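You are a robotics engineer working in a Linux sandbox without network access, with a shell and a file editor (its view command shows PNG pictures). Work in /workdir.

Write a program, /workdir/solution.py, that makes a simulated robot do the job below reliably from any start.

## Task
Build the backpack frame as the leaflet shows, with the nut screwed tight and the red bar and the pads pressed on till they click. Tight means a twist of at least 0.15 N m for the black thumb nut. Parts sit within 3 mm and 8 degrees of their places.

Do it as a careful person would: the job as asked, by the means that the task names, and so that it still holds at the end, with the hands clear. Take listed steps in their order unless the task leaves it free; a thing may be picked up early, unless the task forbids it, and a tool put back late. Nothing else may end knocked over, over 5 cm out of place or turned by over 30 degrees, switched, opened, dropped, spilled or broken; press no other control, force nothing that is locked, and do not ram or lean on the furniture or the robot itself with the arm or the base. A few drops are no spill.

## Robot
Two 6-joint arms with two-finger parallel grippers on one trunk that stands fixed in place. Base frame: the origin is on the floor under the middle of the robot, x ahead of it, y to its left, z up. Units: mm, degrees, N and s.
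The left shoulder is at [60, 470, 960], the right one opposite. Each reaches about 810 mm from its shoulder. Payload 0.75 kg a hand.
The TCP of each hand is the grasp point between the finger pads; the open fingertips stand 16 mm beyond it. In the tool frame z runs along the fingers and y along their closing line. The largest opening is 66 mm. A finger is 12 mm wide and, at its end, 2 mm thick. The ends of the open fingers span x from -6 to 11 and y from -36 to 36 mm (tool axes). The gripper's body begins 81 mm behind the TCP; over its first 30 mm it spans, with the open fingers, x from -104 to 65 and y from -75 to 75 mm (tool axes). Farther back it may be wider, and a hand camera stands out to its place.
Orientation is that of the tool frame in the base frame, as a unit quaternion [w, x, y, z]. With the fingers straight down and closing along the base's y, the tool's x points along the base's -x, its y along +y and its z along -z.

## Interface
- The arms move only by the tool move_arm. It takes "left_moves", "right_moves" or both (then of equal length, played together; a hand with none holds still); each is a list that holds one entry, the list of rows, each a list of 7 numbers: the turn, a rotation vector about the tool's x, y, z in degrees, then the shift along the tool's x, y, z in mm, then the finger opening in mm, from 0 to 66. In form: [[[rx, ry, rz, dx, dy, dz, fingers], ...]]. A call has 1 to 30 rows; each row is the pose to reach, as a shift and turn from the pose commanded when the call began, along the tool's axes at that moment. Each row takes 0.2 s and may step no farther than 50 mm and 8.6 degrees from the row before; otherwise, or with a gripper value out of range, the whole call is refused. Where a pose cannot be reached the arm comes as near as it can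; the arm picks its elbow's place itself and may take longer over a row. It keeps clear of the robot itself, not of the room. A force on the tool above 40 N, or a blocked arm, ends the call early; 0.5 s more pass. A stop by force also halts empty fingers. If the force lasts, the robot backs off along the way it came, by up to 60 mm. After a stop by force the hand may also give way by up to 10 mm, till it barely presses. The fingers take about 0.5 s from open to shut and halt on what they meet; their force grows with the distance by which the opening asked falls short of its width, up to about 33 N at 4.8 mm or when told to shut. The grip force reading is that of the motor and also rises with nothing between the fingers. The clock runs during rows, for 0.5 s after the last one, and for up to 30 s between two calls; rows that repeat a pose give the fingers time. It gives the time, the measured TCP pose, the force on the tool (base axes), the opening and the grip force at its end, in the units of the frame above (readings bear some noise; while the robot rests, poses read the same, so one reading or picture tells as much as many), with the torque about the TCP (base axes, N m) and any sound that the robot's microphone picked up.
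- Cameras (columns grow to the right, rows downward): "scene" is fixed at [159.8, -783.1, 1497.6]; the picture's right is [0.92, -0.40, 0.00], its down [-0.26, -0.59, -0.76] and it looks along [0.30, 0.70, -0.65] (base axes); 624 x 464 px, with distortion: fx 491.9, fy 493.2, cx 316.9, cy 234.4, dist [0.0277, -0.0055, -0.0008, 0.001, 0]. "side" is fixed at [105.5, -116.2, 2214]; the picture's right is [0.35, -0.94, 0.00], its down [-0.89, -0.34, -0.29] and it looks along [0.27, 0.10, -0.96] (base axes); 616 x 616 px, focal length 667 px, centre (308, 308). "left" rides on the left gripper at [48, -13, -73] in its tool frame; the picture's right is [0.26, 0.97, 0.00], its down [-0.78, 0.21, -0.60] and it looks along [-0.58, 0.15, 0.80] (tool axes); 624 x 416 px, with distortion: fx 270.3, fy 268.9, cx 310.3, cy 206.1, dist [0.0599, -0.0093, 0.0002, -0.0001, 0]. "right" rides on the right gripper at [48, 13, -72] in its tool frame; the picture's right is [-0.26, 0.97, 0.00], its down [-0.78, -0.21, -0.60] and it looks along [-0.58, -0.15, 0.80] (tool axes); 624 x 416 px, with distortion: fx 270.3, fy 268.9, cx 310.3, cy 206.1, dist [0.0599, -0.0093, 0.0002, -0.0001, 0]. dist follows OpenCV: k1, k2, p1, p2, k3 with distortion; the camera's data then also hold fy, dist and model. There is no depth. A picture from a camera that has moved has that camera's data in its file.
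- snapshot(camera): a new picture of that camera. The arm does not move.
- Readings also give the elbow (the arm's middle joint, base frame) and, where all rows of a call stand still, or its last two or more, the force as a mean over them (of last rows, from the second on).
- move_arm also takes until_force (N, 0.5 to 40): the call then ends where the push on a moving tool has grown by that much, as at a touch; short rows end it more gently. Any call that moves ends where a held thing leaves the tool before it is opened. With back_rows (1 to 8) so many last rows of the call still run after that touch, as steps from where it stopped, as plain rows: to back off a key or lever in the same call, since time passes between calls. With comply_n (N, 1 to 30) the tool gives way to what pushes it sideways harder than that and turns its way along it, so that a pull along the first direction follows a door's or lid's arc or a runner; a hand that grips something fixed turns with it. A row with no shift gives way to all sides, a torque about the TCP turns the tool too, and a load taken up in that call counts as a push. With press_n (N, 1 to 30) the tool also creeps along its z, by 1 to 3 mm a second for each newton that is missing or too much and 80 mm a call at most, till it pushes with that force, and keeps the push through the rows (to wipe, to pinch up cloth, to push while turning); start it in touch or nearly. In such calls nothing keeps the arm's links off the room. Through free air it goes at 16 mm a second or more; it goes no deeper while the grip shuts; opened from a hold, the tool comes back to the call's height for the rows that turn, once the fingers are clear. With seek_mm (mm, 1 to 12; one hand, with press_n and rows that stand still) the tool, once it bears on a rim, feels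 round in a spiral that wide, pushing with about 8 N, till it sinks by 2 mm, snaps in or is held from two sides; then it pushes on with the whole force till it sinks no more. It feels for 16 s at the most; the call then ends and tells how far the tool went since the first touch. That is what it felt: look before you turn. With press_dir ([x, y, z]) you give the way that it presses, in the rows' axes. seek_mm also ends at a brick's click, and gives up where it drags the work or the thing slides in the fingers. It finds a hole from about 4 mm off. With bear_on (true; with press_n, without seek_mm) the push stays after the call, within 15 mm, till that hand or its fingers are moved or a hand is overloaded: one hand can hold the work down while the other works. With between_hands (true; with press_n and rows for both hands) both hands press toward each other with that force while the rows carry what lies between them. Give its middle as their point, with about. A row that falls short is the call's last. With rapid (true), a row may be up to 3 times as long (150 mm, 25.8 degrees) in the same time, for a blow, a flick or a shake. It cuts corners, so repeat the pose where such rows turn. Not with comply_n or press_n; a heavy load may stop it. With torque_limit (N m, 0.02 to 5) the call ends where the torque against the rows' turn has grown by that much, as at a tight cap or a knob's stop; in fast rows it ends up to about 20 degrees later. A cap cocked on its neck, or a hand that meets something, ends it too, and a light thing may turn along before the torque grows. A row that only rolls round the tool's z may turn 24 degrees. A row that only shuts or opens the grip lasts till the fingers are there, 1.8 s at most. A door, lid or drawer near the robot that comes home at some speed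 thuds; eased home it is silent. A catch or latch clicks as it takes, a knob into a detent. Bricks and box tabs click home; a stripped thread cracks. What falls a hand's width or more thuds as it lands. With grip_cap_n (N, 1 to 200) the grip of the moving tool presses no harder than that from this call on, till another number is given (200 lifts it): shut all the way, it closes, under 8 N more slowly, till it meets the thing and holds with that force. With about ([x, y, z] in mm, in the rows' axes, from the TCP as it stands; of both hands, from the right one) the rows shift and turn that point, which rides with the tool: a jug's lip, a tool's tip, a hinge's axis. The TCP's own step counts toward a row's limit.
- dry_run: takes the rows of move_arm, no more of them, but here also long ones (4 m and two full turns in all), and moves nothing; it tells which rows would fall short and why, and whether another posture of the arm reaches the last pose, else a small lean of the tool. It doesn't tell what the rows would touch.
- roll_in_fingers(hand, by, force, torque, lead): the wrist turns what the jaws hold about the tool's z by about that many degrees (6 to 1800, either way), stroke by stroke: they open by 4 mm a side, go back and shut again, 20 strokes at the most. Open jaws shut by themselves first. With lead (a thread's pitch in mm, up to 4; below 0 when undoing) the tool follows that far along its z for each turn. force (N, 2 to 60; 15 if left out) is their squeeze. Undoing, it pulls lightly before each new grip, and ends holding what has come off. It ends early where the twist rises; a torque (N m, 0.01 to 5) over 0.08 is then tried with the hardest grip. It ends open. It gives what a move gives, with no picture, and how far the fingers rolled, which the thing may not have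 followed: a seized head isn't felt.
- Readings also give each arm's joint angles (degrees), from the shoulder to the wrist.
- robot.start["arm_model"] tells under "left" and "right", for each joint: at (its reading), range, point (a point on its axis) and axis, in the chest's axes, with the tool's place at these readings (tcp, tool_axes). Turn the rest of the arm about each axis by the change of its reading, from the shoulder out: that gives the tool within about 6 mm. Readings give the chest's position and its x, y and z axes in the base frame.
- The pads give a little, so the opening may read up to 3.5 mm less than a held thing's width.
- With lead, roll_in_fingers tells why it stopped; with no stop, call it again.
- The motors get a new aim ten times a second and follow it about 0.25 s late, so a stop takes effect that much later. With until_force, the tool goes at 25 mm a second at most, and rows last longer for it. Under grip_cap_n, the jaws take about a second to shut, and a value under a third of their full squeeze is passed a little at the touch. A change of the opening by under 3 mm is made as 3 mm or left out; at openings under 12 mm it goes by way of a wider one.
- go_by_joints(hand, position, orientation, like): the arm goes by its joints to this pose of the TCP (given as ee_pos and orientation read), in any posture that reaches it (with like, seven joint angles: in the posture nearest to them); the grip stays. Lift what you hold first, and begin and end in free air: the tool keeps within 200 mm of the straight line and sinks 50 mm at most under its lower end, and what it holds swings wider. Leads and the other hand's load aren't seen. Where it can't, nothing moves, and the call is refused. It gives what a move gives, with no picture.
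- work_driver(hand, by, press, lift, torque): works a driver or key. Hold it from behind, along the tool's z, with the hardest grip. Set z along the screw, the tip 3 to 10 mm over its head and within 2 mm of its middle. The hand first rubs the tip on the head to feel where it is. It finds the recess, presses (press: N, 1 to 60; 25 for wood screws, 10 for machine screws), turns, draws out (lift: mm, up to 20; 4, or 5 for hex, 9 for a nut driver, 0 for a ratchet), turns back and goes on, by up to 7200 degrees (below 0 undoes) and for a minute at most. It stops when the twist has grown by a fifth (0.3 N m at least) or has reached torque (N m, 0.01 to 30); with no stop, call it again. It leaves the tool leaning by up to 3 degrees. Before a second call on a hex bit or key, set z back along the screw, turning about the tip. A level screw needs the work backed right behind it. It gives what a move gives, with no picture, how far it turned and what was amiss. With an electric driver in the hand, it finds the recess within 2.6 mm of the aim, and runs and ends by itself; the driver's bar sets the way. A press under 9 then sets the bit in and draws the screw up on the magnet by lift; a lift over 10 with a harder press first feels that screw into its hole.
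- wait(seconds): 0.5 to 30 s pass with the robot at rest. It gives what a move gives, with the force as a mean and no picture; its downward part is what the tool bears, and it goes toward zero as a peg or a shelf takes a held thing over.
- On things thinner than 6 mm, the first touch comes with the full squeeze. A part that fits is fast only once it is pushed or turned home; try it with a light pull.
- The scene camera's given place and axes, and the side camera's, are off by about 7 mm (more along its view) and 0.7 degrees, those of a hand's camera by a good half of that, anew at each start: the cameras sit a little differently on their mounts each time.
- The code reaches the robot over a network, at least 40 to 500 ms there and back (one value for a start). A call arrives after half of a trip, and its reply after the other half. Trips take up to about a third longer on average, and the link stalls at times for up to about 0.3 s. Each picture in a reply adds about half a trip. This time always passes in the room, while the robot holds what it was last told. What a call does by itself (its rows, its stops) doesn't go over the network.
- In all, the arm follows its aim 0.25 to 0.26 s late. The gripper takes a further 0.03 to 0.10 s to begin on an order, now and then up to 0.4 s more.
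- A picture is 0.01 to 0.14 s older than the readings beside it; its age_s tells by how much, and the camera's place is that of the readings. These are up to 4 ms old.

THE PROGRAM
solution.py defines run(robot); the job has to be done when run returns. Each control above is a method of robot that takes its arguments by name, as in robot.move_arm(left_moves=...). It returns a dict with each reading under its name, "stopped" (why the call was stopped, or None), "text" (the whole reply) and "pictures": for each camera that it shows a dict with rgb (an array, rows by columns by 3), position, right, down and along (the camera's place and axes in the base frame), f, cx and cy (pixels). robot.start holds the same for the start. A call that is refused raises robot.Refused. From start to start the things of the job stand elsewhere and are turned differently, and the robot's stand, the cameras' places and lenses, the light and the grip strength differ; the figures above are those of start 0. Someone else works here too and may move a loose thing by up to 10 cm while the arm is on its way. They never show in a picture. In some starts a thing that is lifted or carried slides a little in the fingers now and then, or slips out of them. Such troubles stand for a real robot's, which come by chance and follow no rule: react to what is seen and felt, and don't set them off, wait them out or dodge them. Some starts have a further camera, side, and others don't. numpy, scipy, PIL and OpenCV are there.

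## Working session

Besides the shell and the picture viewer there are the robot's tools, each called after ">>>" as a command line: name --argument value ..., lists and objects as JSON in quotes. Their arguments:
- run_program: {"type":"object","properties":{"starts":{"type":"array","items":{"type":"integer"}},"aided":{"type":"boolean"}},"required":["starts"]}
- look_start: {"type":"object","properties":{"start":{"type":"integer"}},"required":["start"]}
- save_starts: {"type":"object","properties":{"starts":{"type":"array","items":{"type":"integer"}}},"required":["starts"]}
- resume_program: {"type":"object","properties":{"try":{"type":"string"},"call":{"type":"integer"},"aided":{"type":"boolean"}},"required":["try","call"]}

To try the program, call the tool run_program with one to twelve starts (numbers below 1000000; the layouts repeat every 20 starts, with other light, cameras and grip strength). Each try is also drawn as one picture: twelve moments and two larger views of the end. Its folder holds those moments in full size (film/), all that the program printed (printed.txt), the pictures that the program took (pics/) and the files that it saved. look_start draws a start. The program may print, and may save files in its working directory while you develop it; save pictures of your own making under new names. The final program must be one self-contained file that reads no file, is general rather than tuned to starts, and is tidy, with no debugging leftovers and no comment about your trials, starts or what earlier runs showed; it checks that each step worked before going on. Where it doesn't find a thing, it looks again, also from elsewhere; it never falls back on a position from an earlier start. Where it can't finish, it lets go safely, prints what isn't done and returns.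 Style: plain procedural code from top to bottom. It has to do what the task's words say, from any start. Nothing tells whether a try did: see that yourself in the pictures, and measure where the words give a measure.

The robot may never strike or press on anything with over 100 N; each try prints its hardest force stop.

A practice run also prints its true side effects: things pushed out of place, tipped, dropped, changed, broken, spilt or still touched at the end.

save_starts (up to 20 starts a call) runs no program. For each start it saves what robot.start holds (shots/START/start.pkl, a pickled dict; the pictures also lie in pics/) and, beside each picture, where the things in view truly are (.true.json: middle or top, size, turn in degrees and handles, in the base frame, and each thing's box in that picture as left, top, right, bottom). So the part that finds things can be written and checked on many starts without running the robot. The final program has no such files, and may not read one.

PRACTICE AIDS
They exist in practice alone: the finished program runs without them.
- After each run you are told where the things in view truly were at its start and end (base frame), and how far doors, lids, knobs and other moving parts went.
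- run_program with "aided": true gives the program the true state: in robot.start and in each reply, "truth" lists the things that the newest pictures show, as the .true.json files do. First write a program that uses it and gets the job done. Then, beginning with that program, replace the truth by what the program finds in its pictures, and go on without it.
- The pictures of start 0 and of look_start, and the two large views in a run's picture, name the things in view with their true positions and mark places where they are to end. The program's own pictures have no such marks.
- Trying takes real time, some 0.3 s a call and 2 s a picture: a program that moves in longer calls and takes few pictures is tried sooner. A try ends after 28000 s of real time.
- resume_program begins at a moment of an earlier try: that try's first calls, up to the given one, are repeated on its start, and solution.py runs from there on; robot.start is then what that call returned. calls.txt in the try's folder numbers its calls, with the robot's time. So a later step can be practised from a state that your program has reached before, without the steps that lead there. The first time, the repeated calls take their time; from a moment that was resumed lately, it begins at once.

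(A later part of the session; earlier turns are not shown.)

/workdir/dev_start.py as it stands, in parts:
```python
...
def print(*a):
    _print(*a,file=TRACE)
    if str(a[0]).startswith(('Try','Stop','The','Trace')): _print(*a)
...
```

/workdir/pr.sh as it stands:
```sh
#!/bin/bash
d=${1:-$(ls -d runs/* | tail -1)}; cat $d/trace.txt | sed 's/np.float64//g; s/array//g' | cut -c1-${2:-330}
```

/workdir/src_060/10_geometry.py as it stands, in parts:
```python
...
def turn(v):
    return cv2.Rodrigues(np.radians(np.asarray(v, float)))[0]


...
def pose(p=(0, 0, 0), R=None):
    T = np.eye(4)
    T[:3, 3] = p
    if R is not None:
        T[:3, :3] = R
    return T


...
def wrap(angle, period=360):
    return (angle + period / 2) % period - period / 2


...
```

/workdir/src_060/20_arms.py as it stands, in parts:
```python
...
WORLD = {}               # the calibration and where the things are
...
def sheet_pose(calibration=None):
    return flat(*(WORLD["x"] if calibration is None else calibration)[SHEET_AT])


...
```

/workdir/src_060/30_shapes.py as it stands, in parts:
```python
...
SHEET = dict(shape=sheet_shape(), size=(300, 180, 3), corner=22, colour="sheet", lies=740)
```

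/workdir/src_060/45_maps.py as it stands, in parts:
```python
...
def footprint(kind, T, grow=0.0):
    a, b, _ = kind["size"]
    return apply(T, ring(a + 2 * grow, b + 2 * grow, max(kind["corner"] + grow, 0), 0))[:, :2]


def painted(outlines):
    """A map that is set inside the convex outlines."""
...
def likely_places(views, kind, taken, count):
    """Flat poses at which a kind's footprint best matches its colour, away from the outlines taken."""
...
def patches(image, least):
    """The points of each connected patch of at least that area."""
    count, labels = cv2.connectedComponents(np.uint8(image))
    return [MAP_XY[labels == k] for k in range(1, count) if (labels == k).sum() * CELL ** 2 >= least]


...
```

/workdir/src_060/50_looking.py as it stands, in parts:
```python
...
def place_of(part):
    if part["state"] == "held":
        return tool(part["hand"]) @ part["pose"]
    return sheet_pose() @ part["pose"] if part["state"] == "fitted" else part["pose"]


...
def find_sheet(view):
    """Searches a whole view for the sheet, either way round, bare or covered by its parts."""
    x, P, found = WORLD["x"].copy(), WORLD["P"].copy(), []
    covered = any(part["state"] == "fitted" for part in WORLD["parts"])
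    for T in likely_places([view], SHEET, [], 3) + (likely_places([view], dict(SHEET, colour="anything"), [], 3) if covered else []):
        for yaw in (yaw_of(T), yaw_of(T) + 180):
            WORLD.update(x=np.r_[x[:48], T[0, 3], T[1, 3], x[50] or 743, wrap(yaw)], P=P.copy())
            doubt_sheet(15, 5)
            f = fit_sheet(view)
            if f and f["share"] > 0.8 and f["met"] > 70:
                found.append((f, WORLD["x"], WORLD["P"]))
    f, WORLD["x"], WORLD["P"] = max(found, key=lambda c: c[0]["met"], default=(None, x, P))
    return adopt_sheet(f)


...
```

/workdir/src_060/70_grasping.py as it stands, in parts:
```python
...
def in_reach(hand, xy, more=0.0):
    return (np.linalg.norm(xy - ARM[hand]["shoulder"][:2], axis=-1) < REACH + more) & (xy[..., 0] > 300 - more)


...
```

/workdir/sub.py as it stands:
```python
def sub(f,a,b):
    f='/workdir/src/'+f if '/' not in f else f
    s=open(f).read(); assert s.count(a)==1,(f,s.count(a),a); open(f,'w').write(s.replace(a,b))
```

View /workdir/runs/060_start208/film.png

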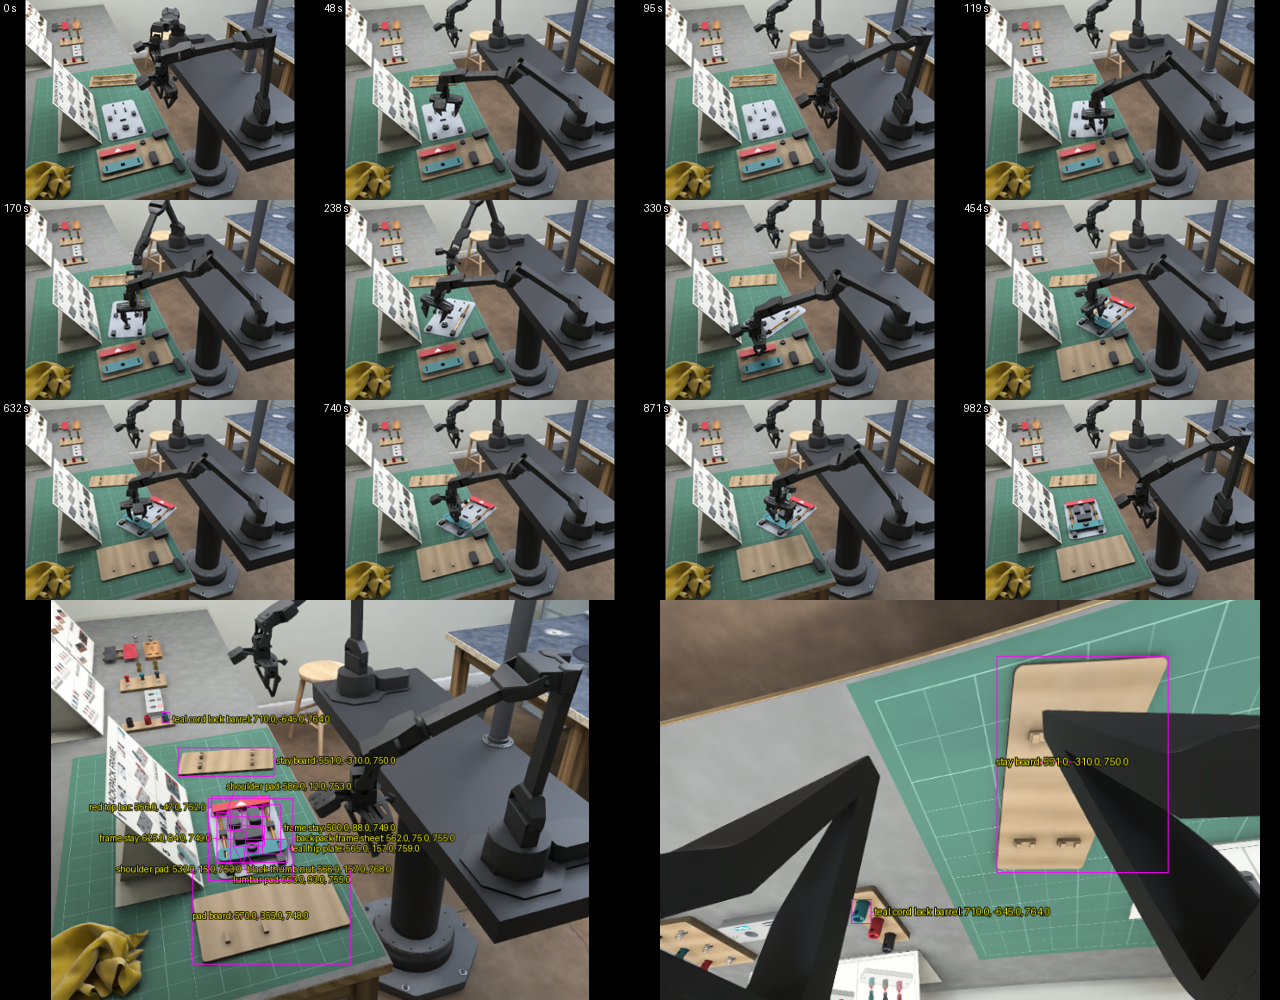

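```bash
cd /workdir && cat an.sh; ./an.sh 060 2>&1 | cut -c1-170 | head -120
```

```text
#!/bin/bash
for r in runs/$1_*; do echo "== $r"; ./pr.sh $r 170 | grep "Trying again\|Stopped\|Traceback\|REFUSED\|laid down\|search sheet\|sheet False\|held False\|  < .*\(stop\|reach\|thud\|crack\|left the\)"; done
== runs/060_start208
== runs/060_start218
== runs/060_start219
== runs/060_start220
== runs/060_start221
== runs/060_start222
== runs/060_start223
Trying again: the stay is not home in its pocket
== runs/060_start228
Trying again: the shoulder pad is not where it was
```

```bash
cd /workdir && ls src; cat src/0*.py src/10_geometry.py src/30_shapes.py 2>/dev/null
```

```text
10_geometry.py
20_arms.py
30_shapes.py
40_vision.py
45_maps.py
50_looking.py
60_survey.py
65_planning.py
70_grasping.py
80_steps.py
90_run.py
"""Builds the backpack frame: two stays, the red bar, the hip plate, the nut and three pads.

The hand cameras find every part by fitting its outline.  The frame sheet doubles as the
target on which both arms are calibrated, and it is slid to wherever the arm at work reaches it.
Units are mm, degrees and N; poses are 4 x 4 matrices.
"""
import cv2
import numpy as np
from scipy.sparse import coo_matrix, csgraph
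from scipy.spatial import ConvexHull
from scipy.spatial.transform import Rotation

UP = np.array([0.0, 0.0, 1.0])
FINGERS_DOWN = np.diag([-1.0, 1.0, -1.0])
HANDS = ("left", "right")


class Trouble(Exception):
    """The job cannot be finished."""


class Mishap(Exception):
    """A step went wrong and is worth another try."""


class Awkward(Mishap):
    """A part has to be laid down and taken anew."""


# ---------------------------------------------------------------- poses

def turn(v):
    return cv2.Rodrigues(np.radians(np.asarray(v, float)))[0]


def turn_of(R):
    return Rotation.from_matrix(R).as_rotvec(degrees=True)


def pose(p=(0, 0, 0), R=None):
    T = np.eye(4)
    T[:3, 3] = p
    if R is not None:
        T[:3, :3] = R
    return T


def flat(x, y, z, yaw):
    return pose((x, y, z), turn((0, 0, yaw)))


def inv(T):
    return pose(-T[:3, :3].T @ T[:3, 3], T[:3, :3].T)


def apply(T, P):
    return np.asarray(P, float) @ T[:3, :3].T + T[:3, 3]


def twist(x):
    return pose(x[:3], turn(x[3:]))


def untwist(T):
    return np.r_[T[:3, 3], turn_of(T[:3, :3])]


def raised(T, height):
    return pose(height * UP) @ T


def wrap(angle, period=360):
    return (angle + period / 2) % period - period / 2


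def heading(v):
    return np.degrees(np.arctan2(v[1], v[0]))


def yaw_of(T):
    return heading(T[:3, 0])


def tilt_of(T):
    return np.degrees(np.arccos(np.clip(T[2, 2], -1, 1)))


def levelled(T):
    return flat(*T[:3, 3], yaw_of(T))


def hand_pose(p, yaw, lean=0.0, toward=None):
    """Fingers down at p, the camera looking toward yaw, the fingers swung out by lean."""
    a = np.radians(yaw if toward is None else toward)
    return pose(p, turn(lean * np.array([np.sin(a), -np.cos(a), 0])) @ turn((0, 0, yaw)) @ FINGERS_DOWN)


def lean_and_yaw(T):
    """A hand's orientation as a level rotation vector after a turn about the vertical."""
    axis = np.cross(-UP, T[:3, 2])
    size = np.linalg.norm(axis)
    lean = axis / max(size, 1e-9) * np.degrees(np.arctan2(size, -T[2, 2]))
    return lean, heading((turn(-lean) @ T[:3, :3] @ FINGERS_DOWN)[:, 0])

# ---------------------------------------------------------------- shapes

def ring(a, b, r, z, at=(0, 0)):
    """Corners of a rounded a x b rectangle at height z."""
    arc = np.radians(np.linspace(0, 90, 7)) if r > 0 else np.zeros(1)
    corners = [np.c_[sx * (a / 2 - r) + r * np.cos(arc + k * np.pi / 2), sy * (b / 2 - r) + r * np.sin(arc + k * np.pi / 2)]
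               for k, (sx, sy) in enumerate(((1, 1), (-1, 1), (-1, -1), (1, -1)))]
    return np.c_[np.vstack(corners) + at, np.full(4 * len(arc), z)]


def disc(d, z, at=(0, 0), n=24):
    w = np.arange(n) * 2 * np.pi / n
    return np.c_[at[0] + d / 2 * np.cos(w), at[1] + d / 2 * np.sin(w), np.full(n, z)]


def solid(look, *rings, unseen=None):
    """A convex piece; look names the contrast at its outline, unseen picks edges that show none."""
    V = np.vstack(rings)
    hull = ConvexHull(V)
    faces = hull.equations[:, :3]
    pairs = [(np.delete(tri, k), faces[[i, j]]) for i, (tri, beside) in enumerate(zip(hull.simplices, hull.neighbors))
             for k, j in enumerate(beside) if j > i and faces[i] @ faces[j] < 0.99999]
    ends, normals = np.array([p[0] for p in pairs]), np.array([p[1] for p in pairs])
    keep = ~unseen(V[ends]) if unseen else np.ones(len(ends), bool)
    return dict(look=look, V=V, ends=ends[keep], normals=normals[keep], planes=np.unique(hull.equations.round(5), axis=0))


def box(look, a, b, low, high, at=(0, 0), r=0, unseen=None):
    return solid(look, ring(a, b, r, low, at), ring(a, b, r, high, at), unseen=unseen)


def mark(look, V):
    """A flat figure on a top face."""
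    V = np.asarray(V, float)
    ends = np.c_[np.arange(len(V)), np.roll(np.arange(len(V)), -1)]
    ends = ends[np.linalg.norm(V[ends[:, 1]] - V[ends[:, 0]], axis=1) > 1e-6]
    out = np.cross(V[ends[:, 1]] - V[ends[:, 0]], UP)
    return dict(look=look, V=V, ends=ends, out=out / np.linalg.norm(out, axis=1, keepdims=True))


def sheet_shape():
    """Origin in the middle of the top face, x toward the pegs."""
    def sill(E):
        return (np.abs(E[:, :, 2]).max(1) < 0.01) & (np.abs(E[:, 0, 0] - E[:, 1, 0]) < 0.01)

    shape = [mark("light", ring(300, 180, 22, 0)), box("dark", 7.6, 29.9, 0, 6.9, (-18, 0)),
             solid("dark", disc(32, 0, (-82, 0)), disc(32, 13.1, (-82, 0))),
             solid(None, disc(17, 13, (-82, 0), 8), disc(9, 28, (-82, 0), 8))]
    for s in (-1, 1):
        peg = (122, 28 * s)
        shape += [box("dark", 28.9, 19.3, 0, 15, (-126.6, 62 * s), unseen=sill),
                  box("dark", 21.8, 19.3, 0, 15, (11, 62 * s), unseen=sill), box("dark", 29.9, 7.6, 0, 6.9, (62, 27 * s)),
                  solid("dark", disc(6.9, 0, peg, 12), disc(6.9, 9.6, peg, 12), disc(4.8, 11, peg, 12))]
    return shape


def finger(opening, side, back):
    """Corners of one finger from its tip to the tool's z = back."""
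    tip = np.array([[-1.67, 0, 15.7], [8.28, 0, 15.7], [8.28, 1.78, 15.7], [-1.67, 1.78, 15.7]])
    far = np.array([[-14.21, 3.42, -20], [15.52, 3.42, -20], [15.52, 17.19, -20], [-14.21, 17.19, -20]])
    return (np.vstack([tip, tip + (15.7 - back) / 35.7 * (far - tip)]) + (0, opening / 2, 0)) * (1, side, 1)


def knuckle(opening, side):
    a = np.radians(np.arange(-30, 121, 15))
    x, z = np.r_[13.5 + 15 * np.cos(a), 22.5, -15, -15], np.r_[-52.5 + 15 * np.sin(a), -75, -75, -52.5]
    return np.vstack([np.c_[x, np.full(len(x), side * (opening / 2 + y)), z] for y in (14, 26)])


def stay_shape(cut=-np.inf):
    """The whole rod, or its tip from x = cut on."""
    rings = [disc(d, max(x, cut), (0, 5), 16)[:, [2, 0, 1]] for d, x in ((6.8, -125), (9.55, -121.8), (9.55, 121.8), (6.8, 125))]
    return [solid("copper", *rings, unseen=lambda E: E[:, :, 0].max(1) <= cut)]


def bar_shape():
    """The arrow points along -y."""
    top = np.vstack([ring(155.8, 33.9, 0, 16)[:2], ring(155.8, 33.9, 4.5, 16)[14:]])
    return [mark("red", top), mark("white", [(0, -10.6, 16), (15.9, 9.9, 16), (-15.9, 9.9, 16)]), box(None, 154, 32, 0, 15.9)]


def plate_shape():
    slots = [mark("hole", ring(6.25, 26, 0, 5, (x, 0))) for x in (-66, 66)]
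    return [box("teal", 169.3, 47.5, 0, 5, r=18), mark("hole", ring(15.3, 15.3, 0, 5))] + slots


def nut_shape():
    return [solid("black", disc(25.1, 0.3), disc(25.1, 10.7), disc(23, 11.7)), mark("dark", disc(8.5, 11.7, n=12))]


def pad(a, b, height, r, edge):
    """What all pads share, with the shape and the top face for these measures."""
    levels = ((1.9, 0), (0, 2.8), (0, height - edge), (0.3 * edge, height - 0.3 * edge), (edge, height))
    return dict(shape=[solid("foam", *[ring(a - 2 * inset, b - 2 * inset, r - inset, z) for inset, z in levels])],
                top=mark("darker", ring(a - 0.3 * edge, b - 0.3 * edge, r - 0.15 * edge, height - edge / 2)),
                corner=10, colour="dark", hand="left", lies=747)


# Each kind of part has its origin in the middle of its underside and x along its length.
# lies: the usual height of the underside; tips: how far above the underside the fingertips take it.
KINDS = {
    "stay": dict(shape=stay_shape(), size=(250, 10, 10), corner=0, colour="copper", count=2, hand="right", lies=756, tips=1.5),
    "bar": dict(shape=bar_shape(), size=(156, 34, 16), corner=2, colour="red", count=1, hand="left", lies=747, tips=5),
    "plate": dict(shape=plate_shape(), size=(170, 48, 5), corner=18, colour="teal", count=1, hand="left", lies=755, tips=-3),
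    "lumbar pad": dict(pad(73.8, 46.0, 21.6, 10.0, 3.4), size=(74, 46, 22), count=1, tips=6),
    "shoulder pad": dict(pad(65.3, 31.3, 17.4, 9.5, 2.3), size=(66, 32, 18), count=2, tips=5),
    "nut": dict(shape=nut_shape(), size=(25, 25, 12), corner=12.5, colour="dark", count=1, hand="left", lies=746, tips=3.5),
}
# The turn of a round part about its own axis cannot be seen.
UNSEEN_TURN = {"stay": 3, "nut": 5}
SHEET = dict(shape=sheet_shape(), size=(300, 180, 3), corner=22, colour="sheet", lies=740)
```

```bash
cd /workdir && cat src/45_maps.py src/65_planning.py; sed -n 85,165p src/80_steps.py
```

```text
# ---------------------------------------------------------------- the table seen from above

CELL, MAP_CORNER, MAP_SIZE = 2.0, np.array([200.0, -760.0]), (350, 760)
MAP_XY = np.stack(np.meshgrid(*map(np.arange, MAP_SIZE), indexing="ij"), -1) * CELL + MAP_CORNER
TABLE, BOARD = 740.0, 8.0    # the height of the mat, and the thickness of the boards on it
MAT_HUE = (-0.37, -0.18)     # log(red / green) and log(blue / green) where the sheet is grey


def hues(colour):
    light = np.log(cv2.GaussianBlur(colour, (0, 0), 0.8) + 0.01)
    return light[..., 0] - light[..., 1], light[..., 2] - light[..., 1]


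def white_balance(view, fingers):
    """The gains that give the mat its usual hue; the grey fingers tell roughly what it looks like in this camera."""
    hue, light = np.dstack(hues(view["colour"])), view["colour"].mean(2)
    expected = np.median(hue[smoothed(fingers, cv2.MORPH_ERODE, 15) & (light < 0.45)], 0) + (-0.4, -0.15)
    mat = (np.abs(hue - expected) < (0.2, 0.2)).all(2) & (light > 0.25)
    a, b = MAT_HUE - (np.median(hue[mat], 0) if mat.sum() > 2000 else expected)
    return np.exp([a, 0, b])


def classes(view):
    """For each colour, a picture that is 1 where it shows."""
    if "classes" not in view:
        a, b = hues(view["colour"])
        mat = (a > -0.6) & (a < -0.16) & (b > -0.35) & (b < -0.04)
        wood = (a > 0.08) & (a < 0.34) & (b > -0.46) & (b < -0.15)
        light = view["colour"].mean(2)
        ground = light[(mat | wood) & ~view["hidden"]]
        light = light / (np.percentile(ground, 65) if len(ground) > 3000 else 0.6)
        grey = np.hypot(a - 0.01, b - 0.02) < 0.15
        copper = cv2.morphologyEx(np.uint8((a > 0.1) & (a < 0.75) & (b < -0.5)), cv2.MORPH_CLOSE, np.ones((7, 7)))
        dark = grey & (light < 1.4) | (light < 0.33) & (np.abs(a) < 0.5) & ~mat
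        view["classes"] = dict(mat=mat, wood=wood & (light > 0.5), ground=mat | wood, anything=~(mat | wood),
                               sheet=grey & (light > 1.05), copper=copper, red=(a > 0.3) & (b > -0.08) | (a > 0.6) & (b > -0.25),
                               teal=(a < -0.25) & (b > 0.15 * a), dark=dark, darker=dark & (light < 0.95))
    return view["classes"]


def from_above(view, colour, z):
    """The maps of where a view shows the level z, and of where it shows that colour there."""
    T = np.float32(inv(camera(view)) @ pose((0, 0, z)))
    _, seen, pixels = in_sight(view, np.float32(MAP_XY) @ T[:3, :2].T + T[:3, 3])
    return np.uint8([seen, seen & classes(view)[colour][pixels]])


def agreed(views, colour, levels, share, unseen):
    """The map of where more than that share of the views show a colour; unseen stands where none shows anything."""
    seen, shown = sum(from_above(view, colour, z) for view in views for z in levels)
    return np.where(seen > 0, shown > share * seen, unseen)


def footprint(kind, T, grow=0.0):
    a, b, _ = kind["size"]
    return apply(T, ring(a + 2 * grow, b + 2 * grow, max(kind["corner"] + grow, 0), 0))[:, :2]


def painted(outlines):
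    """A map that is set inside the convex outlines."""
    image = np.zeros(MAP_SIZE, np.uint8)
    for points in outlines:
        cells = np.round((np.asarray(points)[:, :2] - MAP_CORNER) / CELL)[:, ::-1].astype(np.int32)
        cv2.fillConvexPoly(image, cv2.convexHull(cells), 1)
    return image > 0


def at_cells(image, xy):
    cells = np.clip(np.round((xy - MAP_CORNER) / CELL).astype(int), 0, np.subtract(MAP_SIZE, 1))
    return image[cells[..., 0], cells[..., 1]]


def likely_places(views, kind, taken, count):
    """Flat poses at which a kind's footprint best matches its colour, away from the outlines taken."""
    a, b, height = kind["size"]
    levels = [kind["lies"] + height * share for share in ((0.3, 0.7) if height > 10 else (0.8,))]
    sheet = painted([] if kind["shape"] is SHEET["shape"] else [footprint(SHEET, sheet_pose())])
    shown = agreed(views, kind["colour"], levels, 0.7, 0.3)
    if kind["colour"] == "dark":
        shown = np.where(sheet, agreed(views, "darker", levels, 0.7, 0.3), shown)
    shown = np.float32(np.where(painted(taken), 0, shown))
    bare = np.maximum(agreed(views, "ground", levels, 0.3, 0.5), sheet)
    crowded = np.float32(np.maximum(shown, 0.7 - 0.7 * bare))
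    reach = int(np.hypot(a, b) / 2 / CELL) + 8
    x, y = np.mgrid[-reach:reach + 1, -reach:reach + 1] * CELL
    best, best_yaw = np.full(MAP_SIZE, -1.0), np.zeros(MAP_SIZE)
    for yaw in np.arange(0, 180, 180 if a == b else np.clip(np.degrees(0.5 * b / a), 2, 8)):
        c, s, r = np.cos(np.radians(yaw)), np.sin(np.radians(yaw)), kind["corner"]
        out = np.hypot(np.maximum(np.abs(c * x + s * y) - a / 2 + r, 0), np.maximum(np.abs(c * y - s * x) - b / 2 + r, 0)) - r
        inside, around = out <= 0, (out > 3) & (out < 11)
        score = cv2.filter2D(shown, -1, np.float32(inside / inside.sum())) - cv2.filter2D(crowded, -1, np.float32(around / around.sum()))
        best, best_yaw = np.maximum(score, best), np.where(score > best, yaw, best_yaw)
    best[np.linalg.norm(MAP_XY - ARM[views[0]["hand"]]["shoulder"][:2], axis=2) > 800] = -1
    places = []
    while len(places) < count and best.max() > 0.3:
        cell = np.unravel_index(best.argmax(), MAP_SIZE)
        places.append(flat(*MAP_XY[cell], kind["lies"], best_yaw[cell]))
        best[painted([footprint(kind, places[-1], min(8, 0.3 * b))])] = -1
    return places


def smoothed(image, operation, size):
    return cv2.morphologyEx(np.uint8(image), operation, cv2.getStructuringElement(cv2.MORPH_ELLIPSE, (size, size))) > 0


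def patches(image, least):
    """The points of each connected patch of at least that area."""
    count, labels = cv2.connectedComponents(np.uint8(image))
    return [MAP_XY[labels == k] for k in range(1, count) if (labels == k).sum() * CELL ** 2 >= least]


def room_in(image):
    """For each cell, how far it is to the nearest set one."""
    return CELL * cv2.distanceTransform(np.uint8(~image), cv2.DIST_L2, 5)


def map_table(views):
    """Maps the mat, the boards on it, and whatever else a sliding sheet would hit."""
    green = agreed(views, "mat", [TABLE], 0.3, 0.5)
    mat = painted([np.vstack(patches(smoothed(green == 1, cv2.MORPH_OPEN, 7), 4000))])
    wood = smoothed(agreed(views, "wood", [TABLE + BOARD], 0.5, 0), cv2.MORPH_OPEN, 5) & (room_in(~mat) > 16)
    boards = painted([cv2.boxPoints(cv2.minAreaRect(np.float32(points))) for points in patches(smoothed(wood, cv2.MORPH_CLOSE, 31), 8000)])
    movable = painted([footprint(SHEET, sheet_pose(), 12)] + [footprint(part, part["pose"], 14) for part in WORLD["parts"]])
    behind = MAP_XY[..., 0] > sheet_pose()[0, 3]
    other = smoothed(np.where(behind, green < 1, (green == 0) & (room_in(~mat) > 8)) & ~movable, cv2.MORPH_OPEN, 9)
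    WORLD.update({"mat": mat, "by boards": room_in(boards) < 6, "fixed": boards | other,
                  "room aloft": room_in(other & mat & (room_in(boards) > 25))})


# ---------------------------------------------------------------- planning where the sheet lies

HANDLES = (-125.0, 11.0)    # the sheet is slid by the pocket or the loop of its near stay
HANDLE_SIDE = -62.0
STAY_LEAN = 20              # if they can, the fingers point this far along the stay that they hold


def spots(places, u, v):
    """Where the points (u, v) of a flat thing are when it lies at each of places (x, y, yaw)."""
    c, s = np.cos(np.radians(places[..., 2:])), np.sin(np.radians(places[..., 2:]))
    return np.stack([places[..., :1] + c * u - s * v, places[..., 1:2] + s * u + c * v], -1)


def rim_of(kind):
    corners = footprint(kind, np.eye(4))
    sides = [np.linspace(a, b, int(np.linalg.norm(b - a) / 12) + 1, endpoint=False) for a, b in zip(corners, np.roll(corners, -1, 0))]
    return np.vstack(sides)[::2 if kind["size"][0] < 100 else 1]


def sheet_place():
    return WORLD["x"][[48, 49, 51]]


def stay_lane(places, seat):
    """The strip of table over which a stay is fed in."""
    return spots(places, np.arange(150, 311, 10), seat[1, 3])


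def suits(job, places, room, more=0.0):
    """Whether a job can be done with the sheet at each of places."""
    name, seat = job
    u, v = seat[:2, 3]
    if name == "stay":
        held = ARM["right"]["holds"]
        behind = apply(inv(held["pose"]), (0, 0, -HAND_LENGTH))[0] if held else -100 - HAND_LENGTH * np.sin(np.radians(STAY_LEAN))
        wrist = spots(places, np.array([-15, 160]) - behind, v)
        return in_reach("right", wrist, more).all(-1) & (at_cells(room, stay_lane(places, seat)).min(-1) > 24 - more)
    borne = at_cells(WORLD["mat"], spots(places, u + (10 - more) * np.array([1, 1, -1, -1]), v + 35 * np.array([1, -1, 1, -1])))
    return in_reach("left", spots(places, u, v), more)[..., 0] & borne.all(-1)


def handles_in_reach(places, more=0.0):
    xy = spots(places, np.array(HANDLES), HANDLE_SIDE)
    out = xy - ARM["left"]["shoulder"][:2]
    return in_reach("left", xy, more) & (np.abs(wrap(np.degrees(np.arctan2(out[..., 1], out[..., 0])) - places[..., 2:])) < 145 + more)


def route(room, worth):
    """The sheet's places along the cheapest way to a place of great worth; None if there is none."""
    steps = np.stack(np.mgrid[-17:18, -20:21, -33:34], -1)
    places, rim = sheet_place() + steps * (10, 10, 5), rim_of(SHEET).T
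    clear, front = np.zeros((2,) + steps.shape[:3])
    for k, layer in enumerate(places):
        xy = spots(layer, *rim)
        clear[k], front[k] = at_cells(room, xy).min(-1), xy[..., 0].min(-1)
    borne = at_cells(room_in(~WORLD["mat"]), places[..., :2]) > 45
    usable = (clear > 3) & (front > 235) & borne & handles_in_reach(places).any(-1)
    usable |= (np.abs(steps).max(-1) < 3) & (clear >= clear.flat[clear.size // 2]) & handles_in_reach(places, 18).any(-1)
    toll = np.where(usable, 1 + 0.08 * np.maximum(18 - clear, 0) ** 2, np.inf)
    toll[[0, -1]] = toll[:, [0, -1]] = toll[:, :, [0, -1]] = np.inf
    toll, edges = toll.ravel(), []
    nodes = np.flatnonzero(np.isfinite(toll))
    for step in steps[np.abs(steps).max(-1) == 1][13:]:
        beside = nodes + step @ clear.strides // clear.itemsize
        length = np.linalg.norm(step * (10, 10, 12)) * (toll[nodes] + toll[beside]) / 2
        edges.append(np.c_[nodes, beside, length][np.isfinite(length)])
    a, b, length = np.vstack(edges).T
    graph = coo_matrix((length, (a.astype(int), b.astype(int))), (toll.size, toll.size))
    cost, before = csgraph.dijkstra(graph, directed=False, indices=toll.size // 2, return_predecessors=True)
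    total = cost + 20 * toll - worth(places).ravel()
    way = [total.argmin()]
    while before[way[-1]] >= 0:
        way.append(before[way[-1]])
    return places.reshape(-1, 3)[way[::-1]] if np.isfinite(total.min()) else None


def route_for(jobs, room):
    """A route to where the first of these jobs can be done, and as many of the next as may be."""
    def worth(places):
        in_a_row = np.cumprod([suits(job, places, room) for job in jobs], 0).sum(0)
        return np.where(in_a_row > 0, 400.0 * in_a_row, -np.inf)

    return route(room, worth)


def room_for_sheet(parts):
    return room_in(WORLD["fixed"] | painted([footprint(part, part["pose"]) for part in parts]))



LOOP_MOUTH = 22.0       # where along the sheet a stay's tip enters its loop
STAY_HOME = -136.5      # and where it meets the end of its pocket
AFLOAT = (0.3, 1.2, 1.2)     # the tip's height in successive pushes: too high it meets the loop, too low it drags the sheet


def stay_ends(part):
    """The tip and the rear end of a stay, in the sheet's frame."""
    return apply(inv(sheet_pose()) @ place_of(part), [(125, 0, 5), (-125, 0, 5)])


def in_channel(part):
    """Whether a stay has passed through one of the loops."""
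    ends = stay_ends(part)
    return ends[:, 0].min() < 12 and (np.abs(np.abs(ends[:, 1]) - 62) < 9).all() and (ends[:, 2] < 12).all()


def stay_grasp(part):
    """The cost and the hand's pose for taking a stay near its rear end; the hand rolls round it where the wrist needs that."""
    choices = []
    for lean in range(STAY_LEAN, 0, -5):
        for roll in (0, -8, 8, -16, 16):
            G = levelled(part["pose"]) @ pose(R=turn((roll, 0, 0))) @ hand_pose((0, 0, 0), 0, lean)
            G[:3, 3] = apply(part["pose"], (-100, 0, 5)) + (part["tips"] - 5) * UP - G[:3, :3] @ (8.3, 0, FINGERTIP[2])
            points = finger_points(G, 30)
            lift = max(0, (ground(points) + 1 - points[:, 2]).max())
            cost = (STAY_LEAN - lean) / 2 + abs(roll) / 8 + 2 * lift
            choices.append((cost if slack("right", G) > 0.5 else np.inf, raised(G, lift)))
    return min(choices, key=lambda choice: choice[0])


def look_at_stay(robot, part, along, turns):
    """A close view of a point of the stay, from the first of these directions that the right arm can manage."""
    target, yaw = apply(part["pose"], (along, 0, 5)), yaw_of(part["pose"])
    return next(filter(None, (look_at(robot, "right", target, 150, yaw + more) for more in turns)), None)


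def grip_stay(robot, part):
    def handicap(T):
        if in_channel(part):
            return np.cos(np.radians(yaw_of(T) - yaw_of(sheet_pose())))
        return min(stay_grasp(dict(part, pose=T))[0], 99) - np.cos(np.radians(yaw_of(T) - bearing("right", T[:3, 3])))

    part["pose"] = min((part["pose"], part["pose"] @ flat(0, 0, 0, 180)), key=handicap)
    for along, turns in ((-105, (0, 20, -20)), (-90, (70, -70, 45, -45))):
        for _ in range(3):
            view = look_at_stay(robot, part, along, turns)
            if not view or look_again(view, part) <= 6:
                break
    level = flat(*part["pose"][:2, 3], part["lies"], yaw_of(part["pose"]))
    off = untwist(inv(part["pose"]) @ level)
    if abs(off[2]) < 5 and np.linalg.norm(off[3:]) < 3.5:     # on its stand it lies more level than the pictures can tell
        part["pose"] = part["pose"] @ twist(0.65 * off)
    cost, G = stay_grasp(part)
    if cost == np.inf:
        raise Trouble("a stay is out of reach")
    travel(robot, "right", raised(G, 25), opening=30)
    close_on(robot, "right", G, 30, 10, 10)
    take(part)


def feeding(part, seat, tip, height=0.0):
    """The hand's pose that has the stay's tip at that point of its channel, dipping so that the fingers clear the sheet."""
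    in_stay = pose((-125, 0, 0)) @ inv(part["pose"])
    along, _, above = apply(in_stay, (8.3, 0, FINGERTIP[2]))
    dip = np.clip(np.degrees((above - 0.9) / along), 0.4, 0.9)
    return sheet_pose() @ flat(tip, seat[1, 3], height, 180) @ pose(R=turn((0, dip, 0))) @ in_stay


def watch_stay(robot, part):
    """The left camera measures the held stay against the sheet; returns how far along the tip is."""
    view = look(robot, "left")
    check_sheet(view, 2)
    part["spread"] = spread_of(2, 2, 2, 0, 0.8, 1)
    adopt_part(part, fit_part(view, part))
    return stay_ends(part)[0, 0]


def sight_tip(robot, part):
    """The held stay's sides hardly tell how it is pitched, but the left camera's sight of its tip does."""
    view, grip = look(robot, "left"), pose((-100, 0, 0))
```

```bash
cd /workdir && awk 'length>125{print FILENAME":"FNR": "length": "$0}' src/*.py; cat src/*.py | wc -l
```

```text
src/30_shapes.py:72: 129:     rings = [disc(d, max(x, cut), (0, 5), 16)[:, [2, 0, 1]] for d, x in ((6.8, -125), (9.55, -121.8), (9.55, 121.8), (6.8, 125))]
src/30_shapes.py:79: 126:     return [mark("red", top), mark("white", [(0, -10.6, 16), (15.9, 9.9, 16), (-15.9, 9.9, 16)]), box(None, 154, 32, 0, 15.9)]
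src/30_shapes.py:102: 127:     "stay": dict(shape=stay_shape(), size=(250, 10, 10), corner=0, colour="copper", count=2, hand="right", lies=756, tips=1.5),
src/40_vision.py:4: 126: CONTRAST = dict(dark=[(-.33, -.33, -.33)], darker=[(-.6, -.6, -.6)], light=[(1, 0, 0)], white=[(0, 1, 0)], red=[(1, -1.3, 0)],
src/40_vision.py:7: 128: CONTRAST["near foam"] = CONTRAST["foam"] + [(-.6, -.6, -.6), (.6, .6, .6)]     # close up, the fuzzy rim may be the lighter side
src/40_vision.py:75: 126:         rows.append(np.c_[E[i, 0] + t[:, None] * d, d, out[edges][i], np.minimum(length / n / gap, 1)[i], np.full(len(i), k)])
src/40_vision.py:123: 126:     return s[k] + 0.25 * np.clip((a - c) / np.minimum(a - 2 * b + c, -1e-9), -1, 1), np.clip((peak[i, k] - 0.02) / 0.06, 0, 1)
src/45_maps.py:36: 129:                                sheet=grey & (light > 1.05), copper=copper, red=(a > 0.3) & (b > -0.08) | (a > 0.6) & (b > -0.25),
src/45_maps.py:89: 126:         out = np.hypot(np.maximum(np.abs(c * x + s * y) - a / 2 + r, 0), np.maximum(np.abs(c * y - s * x) - b / 2 + r, 0)) - r
src/45_maps.py:91: 137:         score = cv2.filter2D(shown, -1, np.float32(inside / inside.sum())) - cv2.filter2D(crowded, -1, np.float32(around / around.sum()))
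src/45_maps.py:122: 139:     boards = painted([cv2.boxPoints(cv2.minAreaRect(np.float32(points))) for points in patches(smoothed(wood, cv2.MORPH_CLOSE, 31), 8000)])
src/50_looking.py:120: 138:     rim = np.vstack([t * (a, 0, 0) + (0, s * b / 2, height) for s in (-1, 1)] + [t * (0, b, 0) + (s * a / 2, 0, height) for s in (-1, 1)])
src/50_looking.py:128: 133:     for T in likely_places([view], SHEET, [], 3) + (likely_places([view], dict(SHEET, colour="anything"), [], 3) if covered else []):
src/50_looking.py:177: 139:     covered = painted([footprint(part, place_of(part)) for part in WORLD["parts"] if part["state"] == "fitted" and part["name"] != "stay"])
src/50_looking.py:183: 127:     return all(np.linalg.norm((place_of(part) - T)[:2, 3]) > 16 for part in WORLD["parts"] if part["colour"] == kind["colour"])
src/50_looking.py:197: 126:     for view in sorted(views, key=lambda view: np.linalg.norm((camera(view) - T)[:3, 3]) / 600 - coverage(view, kind, T))[:3]:
src/60_survey.py:104: 126:     sides = ((40, -30, 290, 45, 0), (20, -90, 230, -10, 0), (60, 0, 170, -65, 5), (0, 20, 190, 20, 25), (80, -20, 160, 95, 0),
src/60_survey.py:128: 138:         ((60, 290, 0), (-40, 290, 0), (-150, 290, 0), (-60, 330, -70)), ((-120, 150, -60), (-100, 420, 0), (60, 200, -70), (60, 430, 40)),
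src/65_planning.py:16: 134:     sides = [np.linspace(a, b, int(np.linalg.norm(b - a) / 12) + 1, endpoint=False) for a, b in zip(corners, np.roll(corners, -1, 0))]
src/65_planning.py:35: 130:         behind = apply(inv(held["pose"]), (0, 0, -HAND_LENGTH))[0] if held else -100 - HAND_LENGTH * np.sin(np.radians(STAY_LEAN))
src/65_planning.py:38: 128:     borne = at_cells(WORLD["mat"], spots(places, u + (10 - more) * np.array([1, 1, -1, -1]), v + 35 * np.array([1, -1, 1, -1])))
src/65_planning.py:45: 135:     return in_reach("left", xy, more) & (np.abs(wrap(np.degrees(np.arctan2(out[..., 1], out[..., 0])) - places[..., 2:])) < 145 + more)
src/70_grasping.py:77: 132:     things = [(other["shape"], place_of(other)) for other in WORLD["parts"] if other is not part] + [(SHEET["shape"], sheet_pose())]
src/70_grasping.py:83: 130:     """Ways to take a part across its width, handiest first: the cost, the hand in the part's frame, and that without the roll."""
src/70_grasping.py:93: 135:                     out.append((abs(offset) / 7 + abs(lean) / 12 + abs(roll) / 6, at @ pose(R=turn((roll, 0, 0))) @ leant, at @ leant))
src/70_grasping.py:98: 127:     """The last joint's reading at which the camera over the nut's seat looks up the sheet, or as nearly as a stroke allows."""
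src/70_grasping.py:145: 127:             again = sum(max(0, 3 - np.linalg.norm(fingertips(G, opening) - spot, axis=1).min() / 4) for spot in part["misses"])
src/70_grasping.py:221: 140:     cost = np.linalg.norm(places[:, :2] - T[:2, 3], axis=1) / 100 + np.abs(wrap(places[:, 2] - yaw_of(T))) / 200 - np.minimum(clear, 18) / 3
src/80_steps.py:13: 127:     fine = np.array([np.interp(np.arange(1, 2 * runs.max() - 1) / 2, np.arange(len(places)), column) for column in places.T]).T
src/80_steps.py:103: 127:     """The cost and the hand's pose for taking a stay near its rear end; the hand rolls round it where the wrist needs that."""
src/80_steps.py:274: 128:     cost, seat = min(((seat_cost(part, way, part["pose"]), way) for way in seats_for(part, seat)), key=lambda choice: choice[0])
src/90_run.py:7: 134: STEPS = {"stay": insert_stay, "bar": press_on, "plate": lay_plate, "nut": screw_nut, "lumbar pad": press_on, "shoulder pad": press_on}
1965
```

```bash
cd /workdir && cat src/*.py > /tmp/before.py && python - <<'E'
from sub import sub
sub('45_maps.py','''        score = cv2.filter2D(shown, -1, np.float32(inside / inside.sum())) - cv2.filter2D(crowded, -1, np.float32(around / around.sum()))
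''','''        score = (cv2.filter2D(shown, -1, np.float32(inside / inside.sum()))
                 - cv2.filter2D(crowded, -1, np.float32(around / around.sum())))
''')
sub('45_maps.py','''painted([cv2.boxPoints(cv2.minAreaRect(np.float32(points))) for points in patches(''','''painted([cv2.boxPoints(cv2.minAreaRect(np.float32(points)))
                      for points in patches(''')
sub('50_looking.py','''for s in (-1, 1)] + [t * (0, b, 0) + (s * a / 2, 0, height) for s in (-1, 1)])''','''for s in (-1, 1)]
                    + [t * (0, b, 0) + (s * a / 2, 0, height) for s in (-1, 1)])''')
sub('50_looking.py','''    covered = any(part["state"] == "fitted" for part in WORLD["parts"])
    for T in likely_places([view], SHEET, [], 3) + (likely_places([view], dict(SHEET, colour="anything"), [], 3) if covered else []):
''','''    places = likely_places([view], SHEET, [], 3)
    if any(part["state"] == "fitted" for part in WORLD["parts"]):
        places += likely_places([view], dict(SHEET, colour="anything"), [], 3)
    for T in places:
''')
sub('50_looking.py','''    covered = painted([footprint(part, place_of(part)) for part in WORLD["parts"] if part["state"]''','''    covered = painted([footprint(part, place_of(part))
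                       for part in WORLD["parts"] if part["state"]''')
sub('60_survey.py','''(-60, 330, -70)), ((-120, 150, -60)''','''(-60, 330, -70)),
        ((-120, 150, -60)''')
sub('65_planning.py','''+ 1, endpoint=False) for a, b in zip(corners''','''+ 1, endpoint=False)
             for a, b in zip(corners''')
sub('65_planning.py','''    return in_reach("left", xy, more) & (np.abs(wrap(np.degrees(np.arctan2(out[..., 1], out[..., 0])) - places[..., 2:])) < 145 + more)
''','''    roll = wrap(np.degrees(np.arctan2(out[..., 1], out[..., 0])) - places[..., 2:])
    return in_reach("left", xy, more) & (np.abs(roll) < 145 + more)
''')
sub('70_grasping.py','''if other is not part] + [(SHEET["shape"], sheet_pose())]
''','''if other is not part]
    things.append((SHEET["shape"], sheet_pose()))
''')
sub('70_grasping.py','''                    out.append((abs(offset) / 7 + abs(lean) / 12 + abs(roll) / 6, at @ pose(R=turn((roll, 0, 0))) @ leant, at @ leant))
''','''                    cost = abs(offset) / 7 + abs(lean) / 12 + abs(roll) / 6
                    out.append((cost, at @ pose(R=turn((roll, 0, 0))) @ leant, at @ leant))
''')
sub('70_grasping.py','''/ 200 - np.minimum(clear, 18) / 3
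''','''/ 200
    cost -= np.minimum(clear, 18) / 3
''')
sub('90_run.py','''"nut": screw_nut, "lumbar pad"''','''"nut": screw_nut,
         "lumbar pad"''')
E
cat src/*.py > /tmp/after.py; python - <<'E'
import ast,difflib
a,b=(ast.unparse(ast.parse(open(f).read())).split('\n') for f in('/tmp/before.py','/tmp/after.py'))
print('\n'.join(l[:200] for l in difflib.unified_diff(a,b,lineterm='',n=0)))
E
./mk.sh none.py; rm -rf src_061; cp -r src src_061
```

```text
--- 
+++ 
@@ -741,2 +741,4 @@
-    covered = any((part['state'] == 'fitted' for part in WORLD['parts']))
-    for T in likely_places([view], SHEET, [], 3) + (likely_places([view], dict(SHEET, colour='anything'), [], 3) if covered else []):
+    places = likely_places([view], SHEET, [], 3)
+    if any((part['state'] == 'fitted' for part in WORLD['parts'])):
+        places += likely_places([view], dict(SHEET, colour='anything'), [], 3)
+    for T in places:
@@ -985 +987,2 @@
-    return in_reach('left', xy, more) & (np.abs(wrap(np.degrees(np.arctan2(out[..., 1], out[..., 0])) - places[..., 2:])) < 145 + more)
+    roll = wrap(np.degrees(np.arctan2(out[..., 1], out[..., 0])) - places[..., 2:])
+    return in_reach('left', xy, more) & (np.abs(roll) < 145 + more)
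@@ -1089 +1092,2 @@
-    things = [(other['shape'], place_of(other)) for other in WORLD['parts'] if other is not part] + [(SHEET['shape'], sheet_pose())]
+    things = [(other['shape'], place_of(other)) for other in WORLD['parts'] if other is not part]
+    things.append((SHEET['shape'], sheet_pose()))
@@ -1103 +1107,2 @@
-                    out.append((abs(offset) / 7 + abs(lean) / 12 + abs(roll) / 6, at @ pose(R=turn((roll, 0, 0))) @ leant, at @ leant))
+                    cost = abs(offset) / 7 + abs(lean) / 12 + abs(roll) / 6
+                    out.append((cost, at @ pose(R=turn((roll, 0, 0))) @ leant, at @ leant))
@@ -1220 +1225,2 @@
-    cost = np.linalg.norm(places[:, :2] - T[:2, 3], axis=1) / 100 + np.abs(wrap(places[:, 2] - yaw_of(T))) / 200 - np.minimum(clear, 18) / 3
+    cost = np.linalg.norm(places[:, :2] - T[:2, 3], axis=1) / 100 + np.abs(wrap(places[:, 2] - yaw_of(T))) / 200
+    cost -= np.minimum(clear, 18) / 3
```

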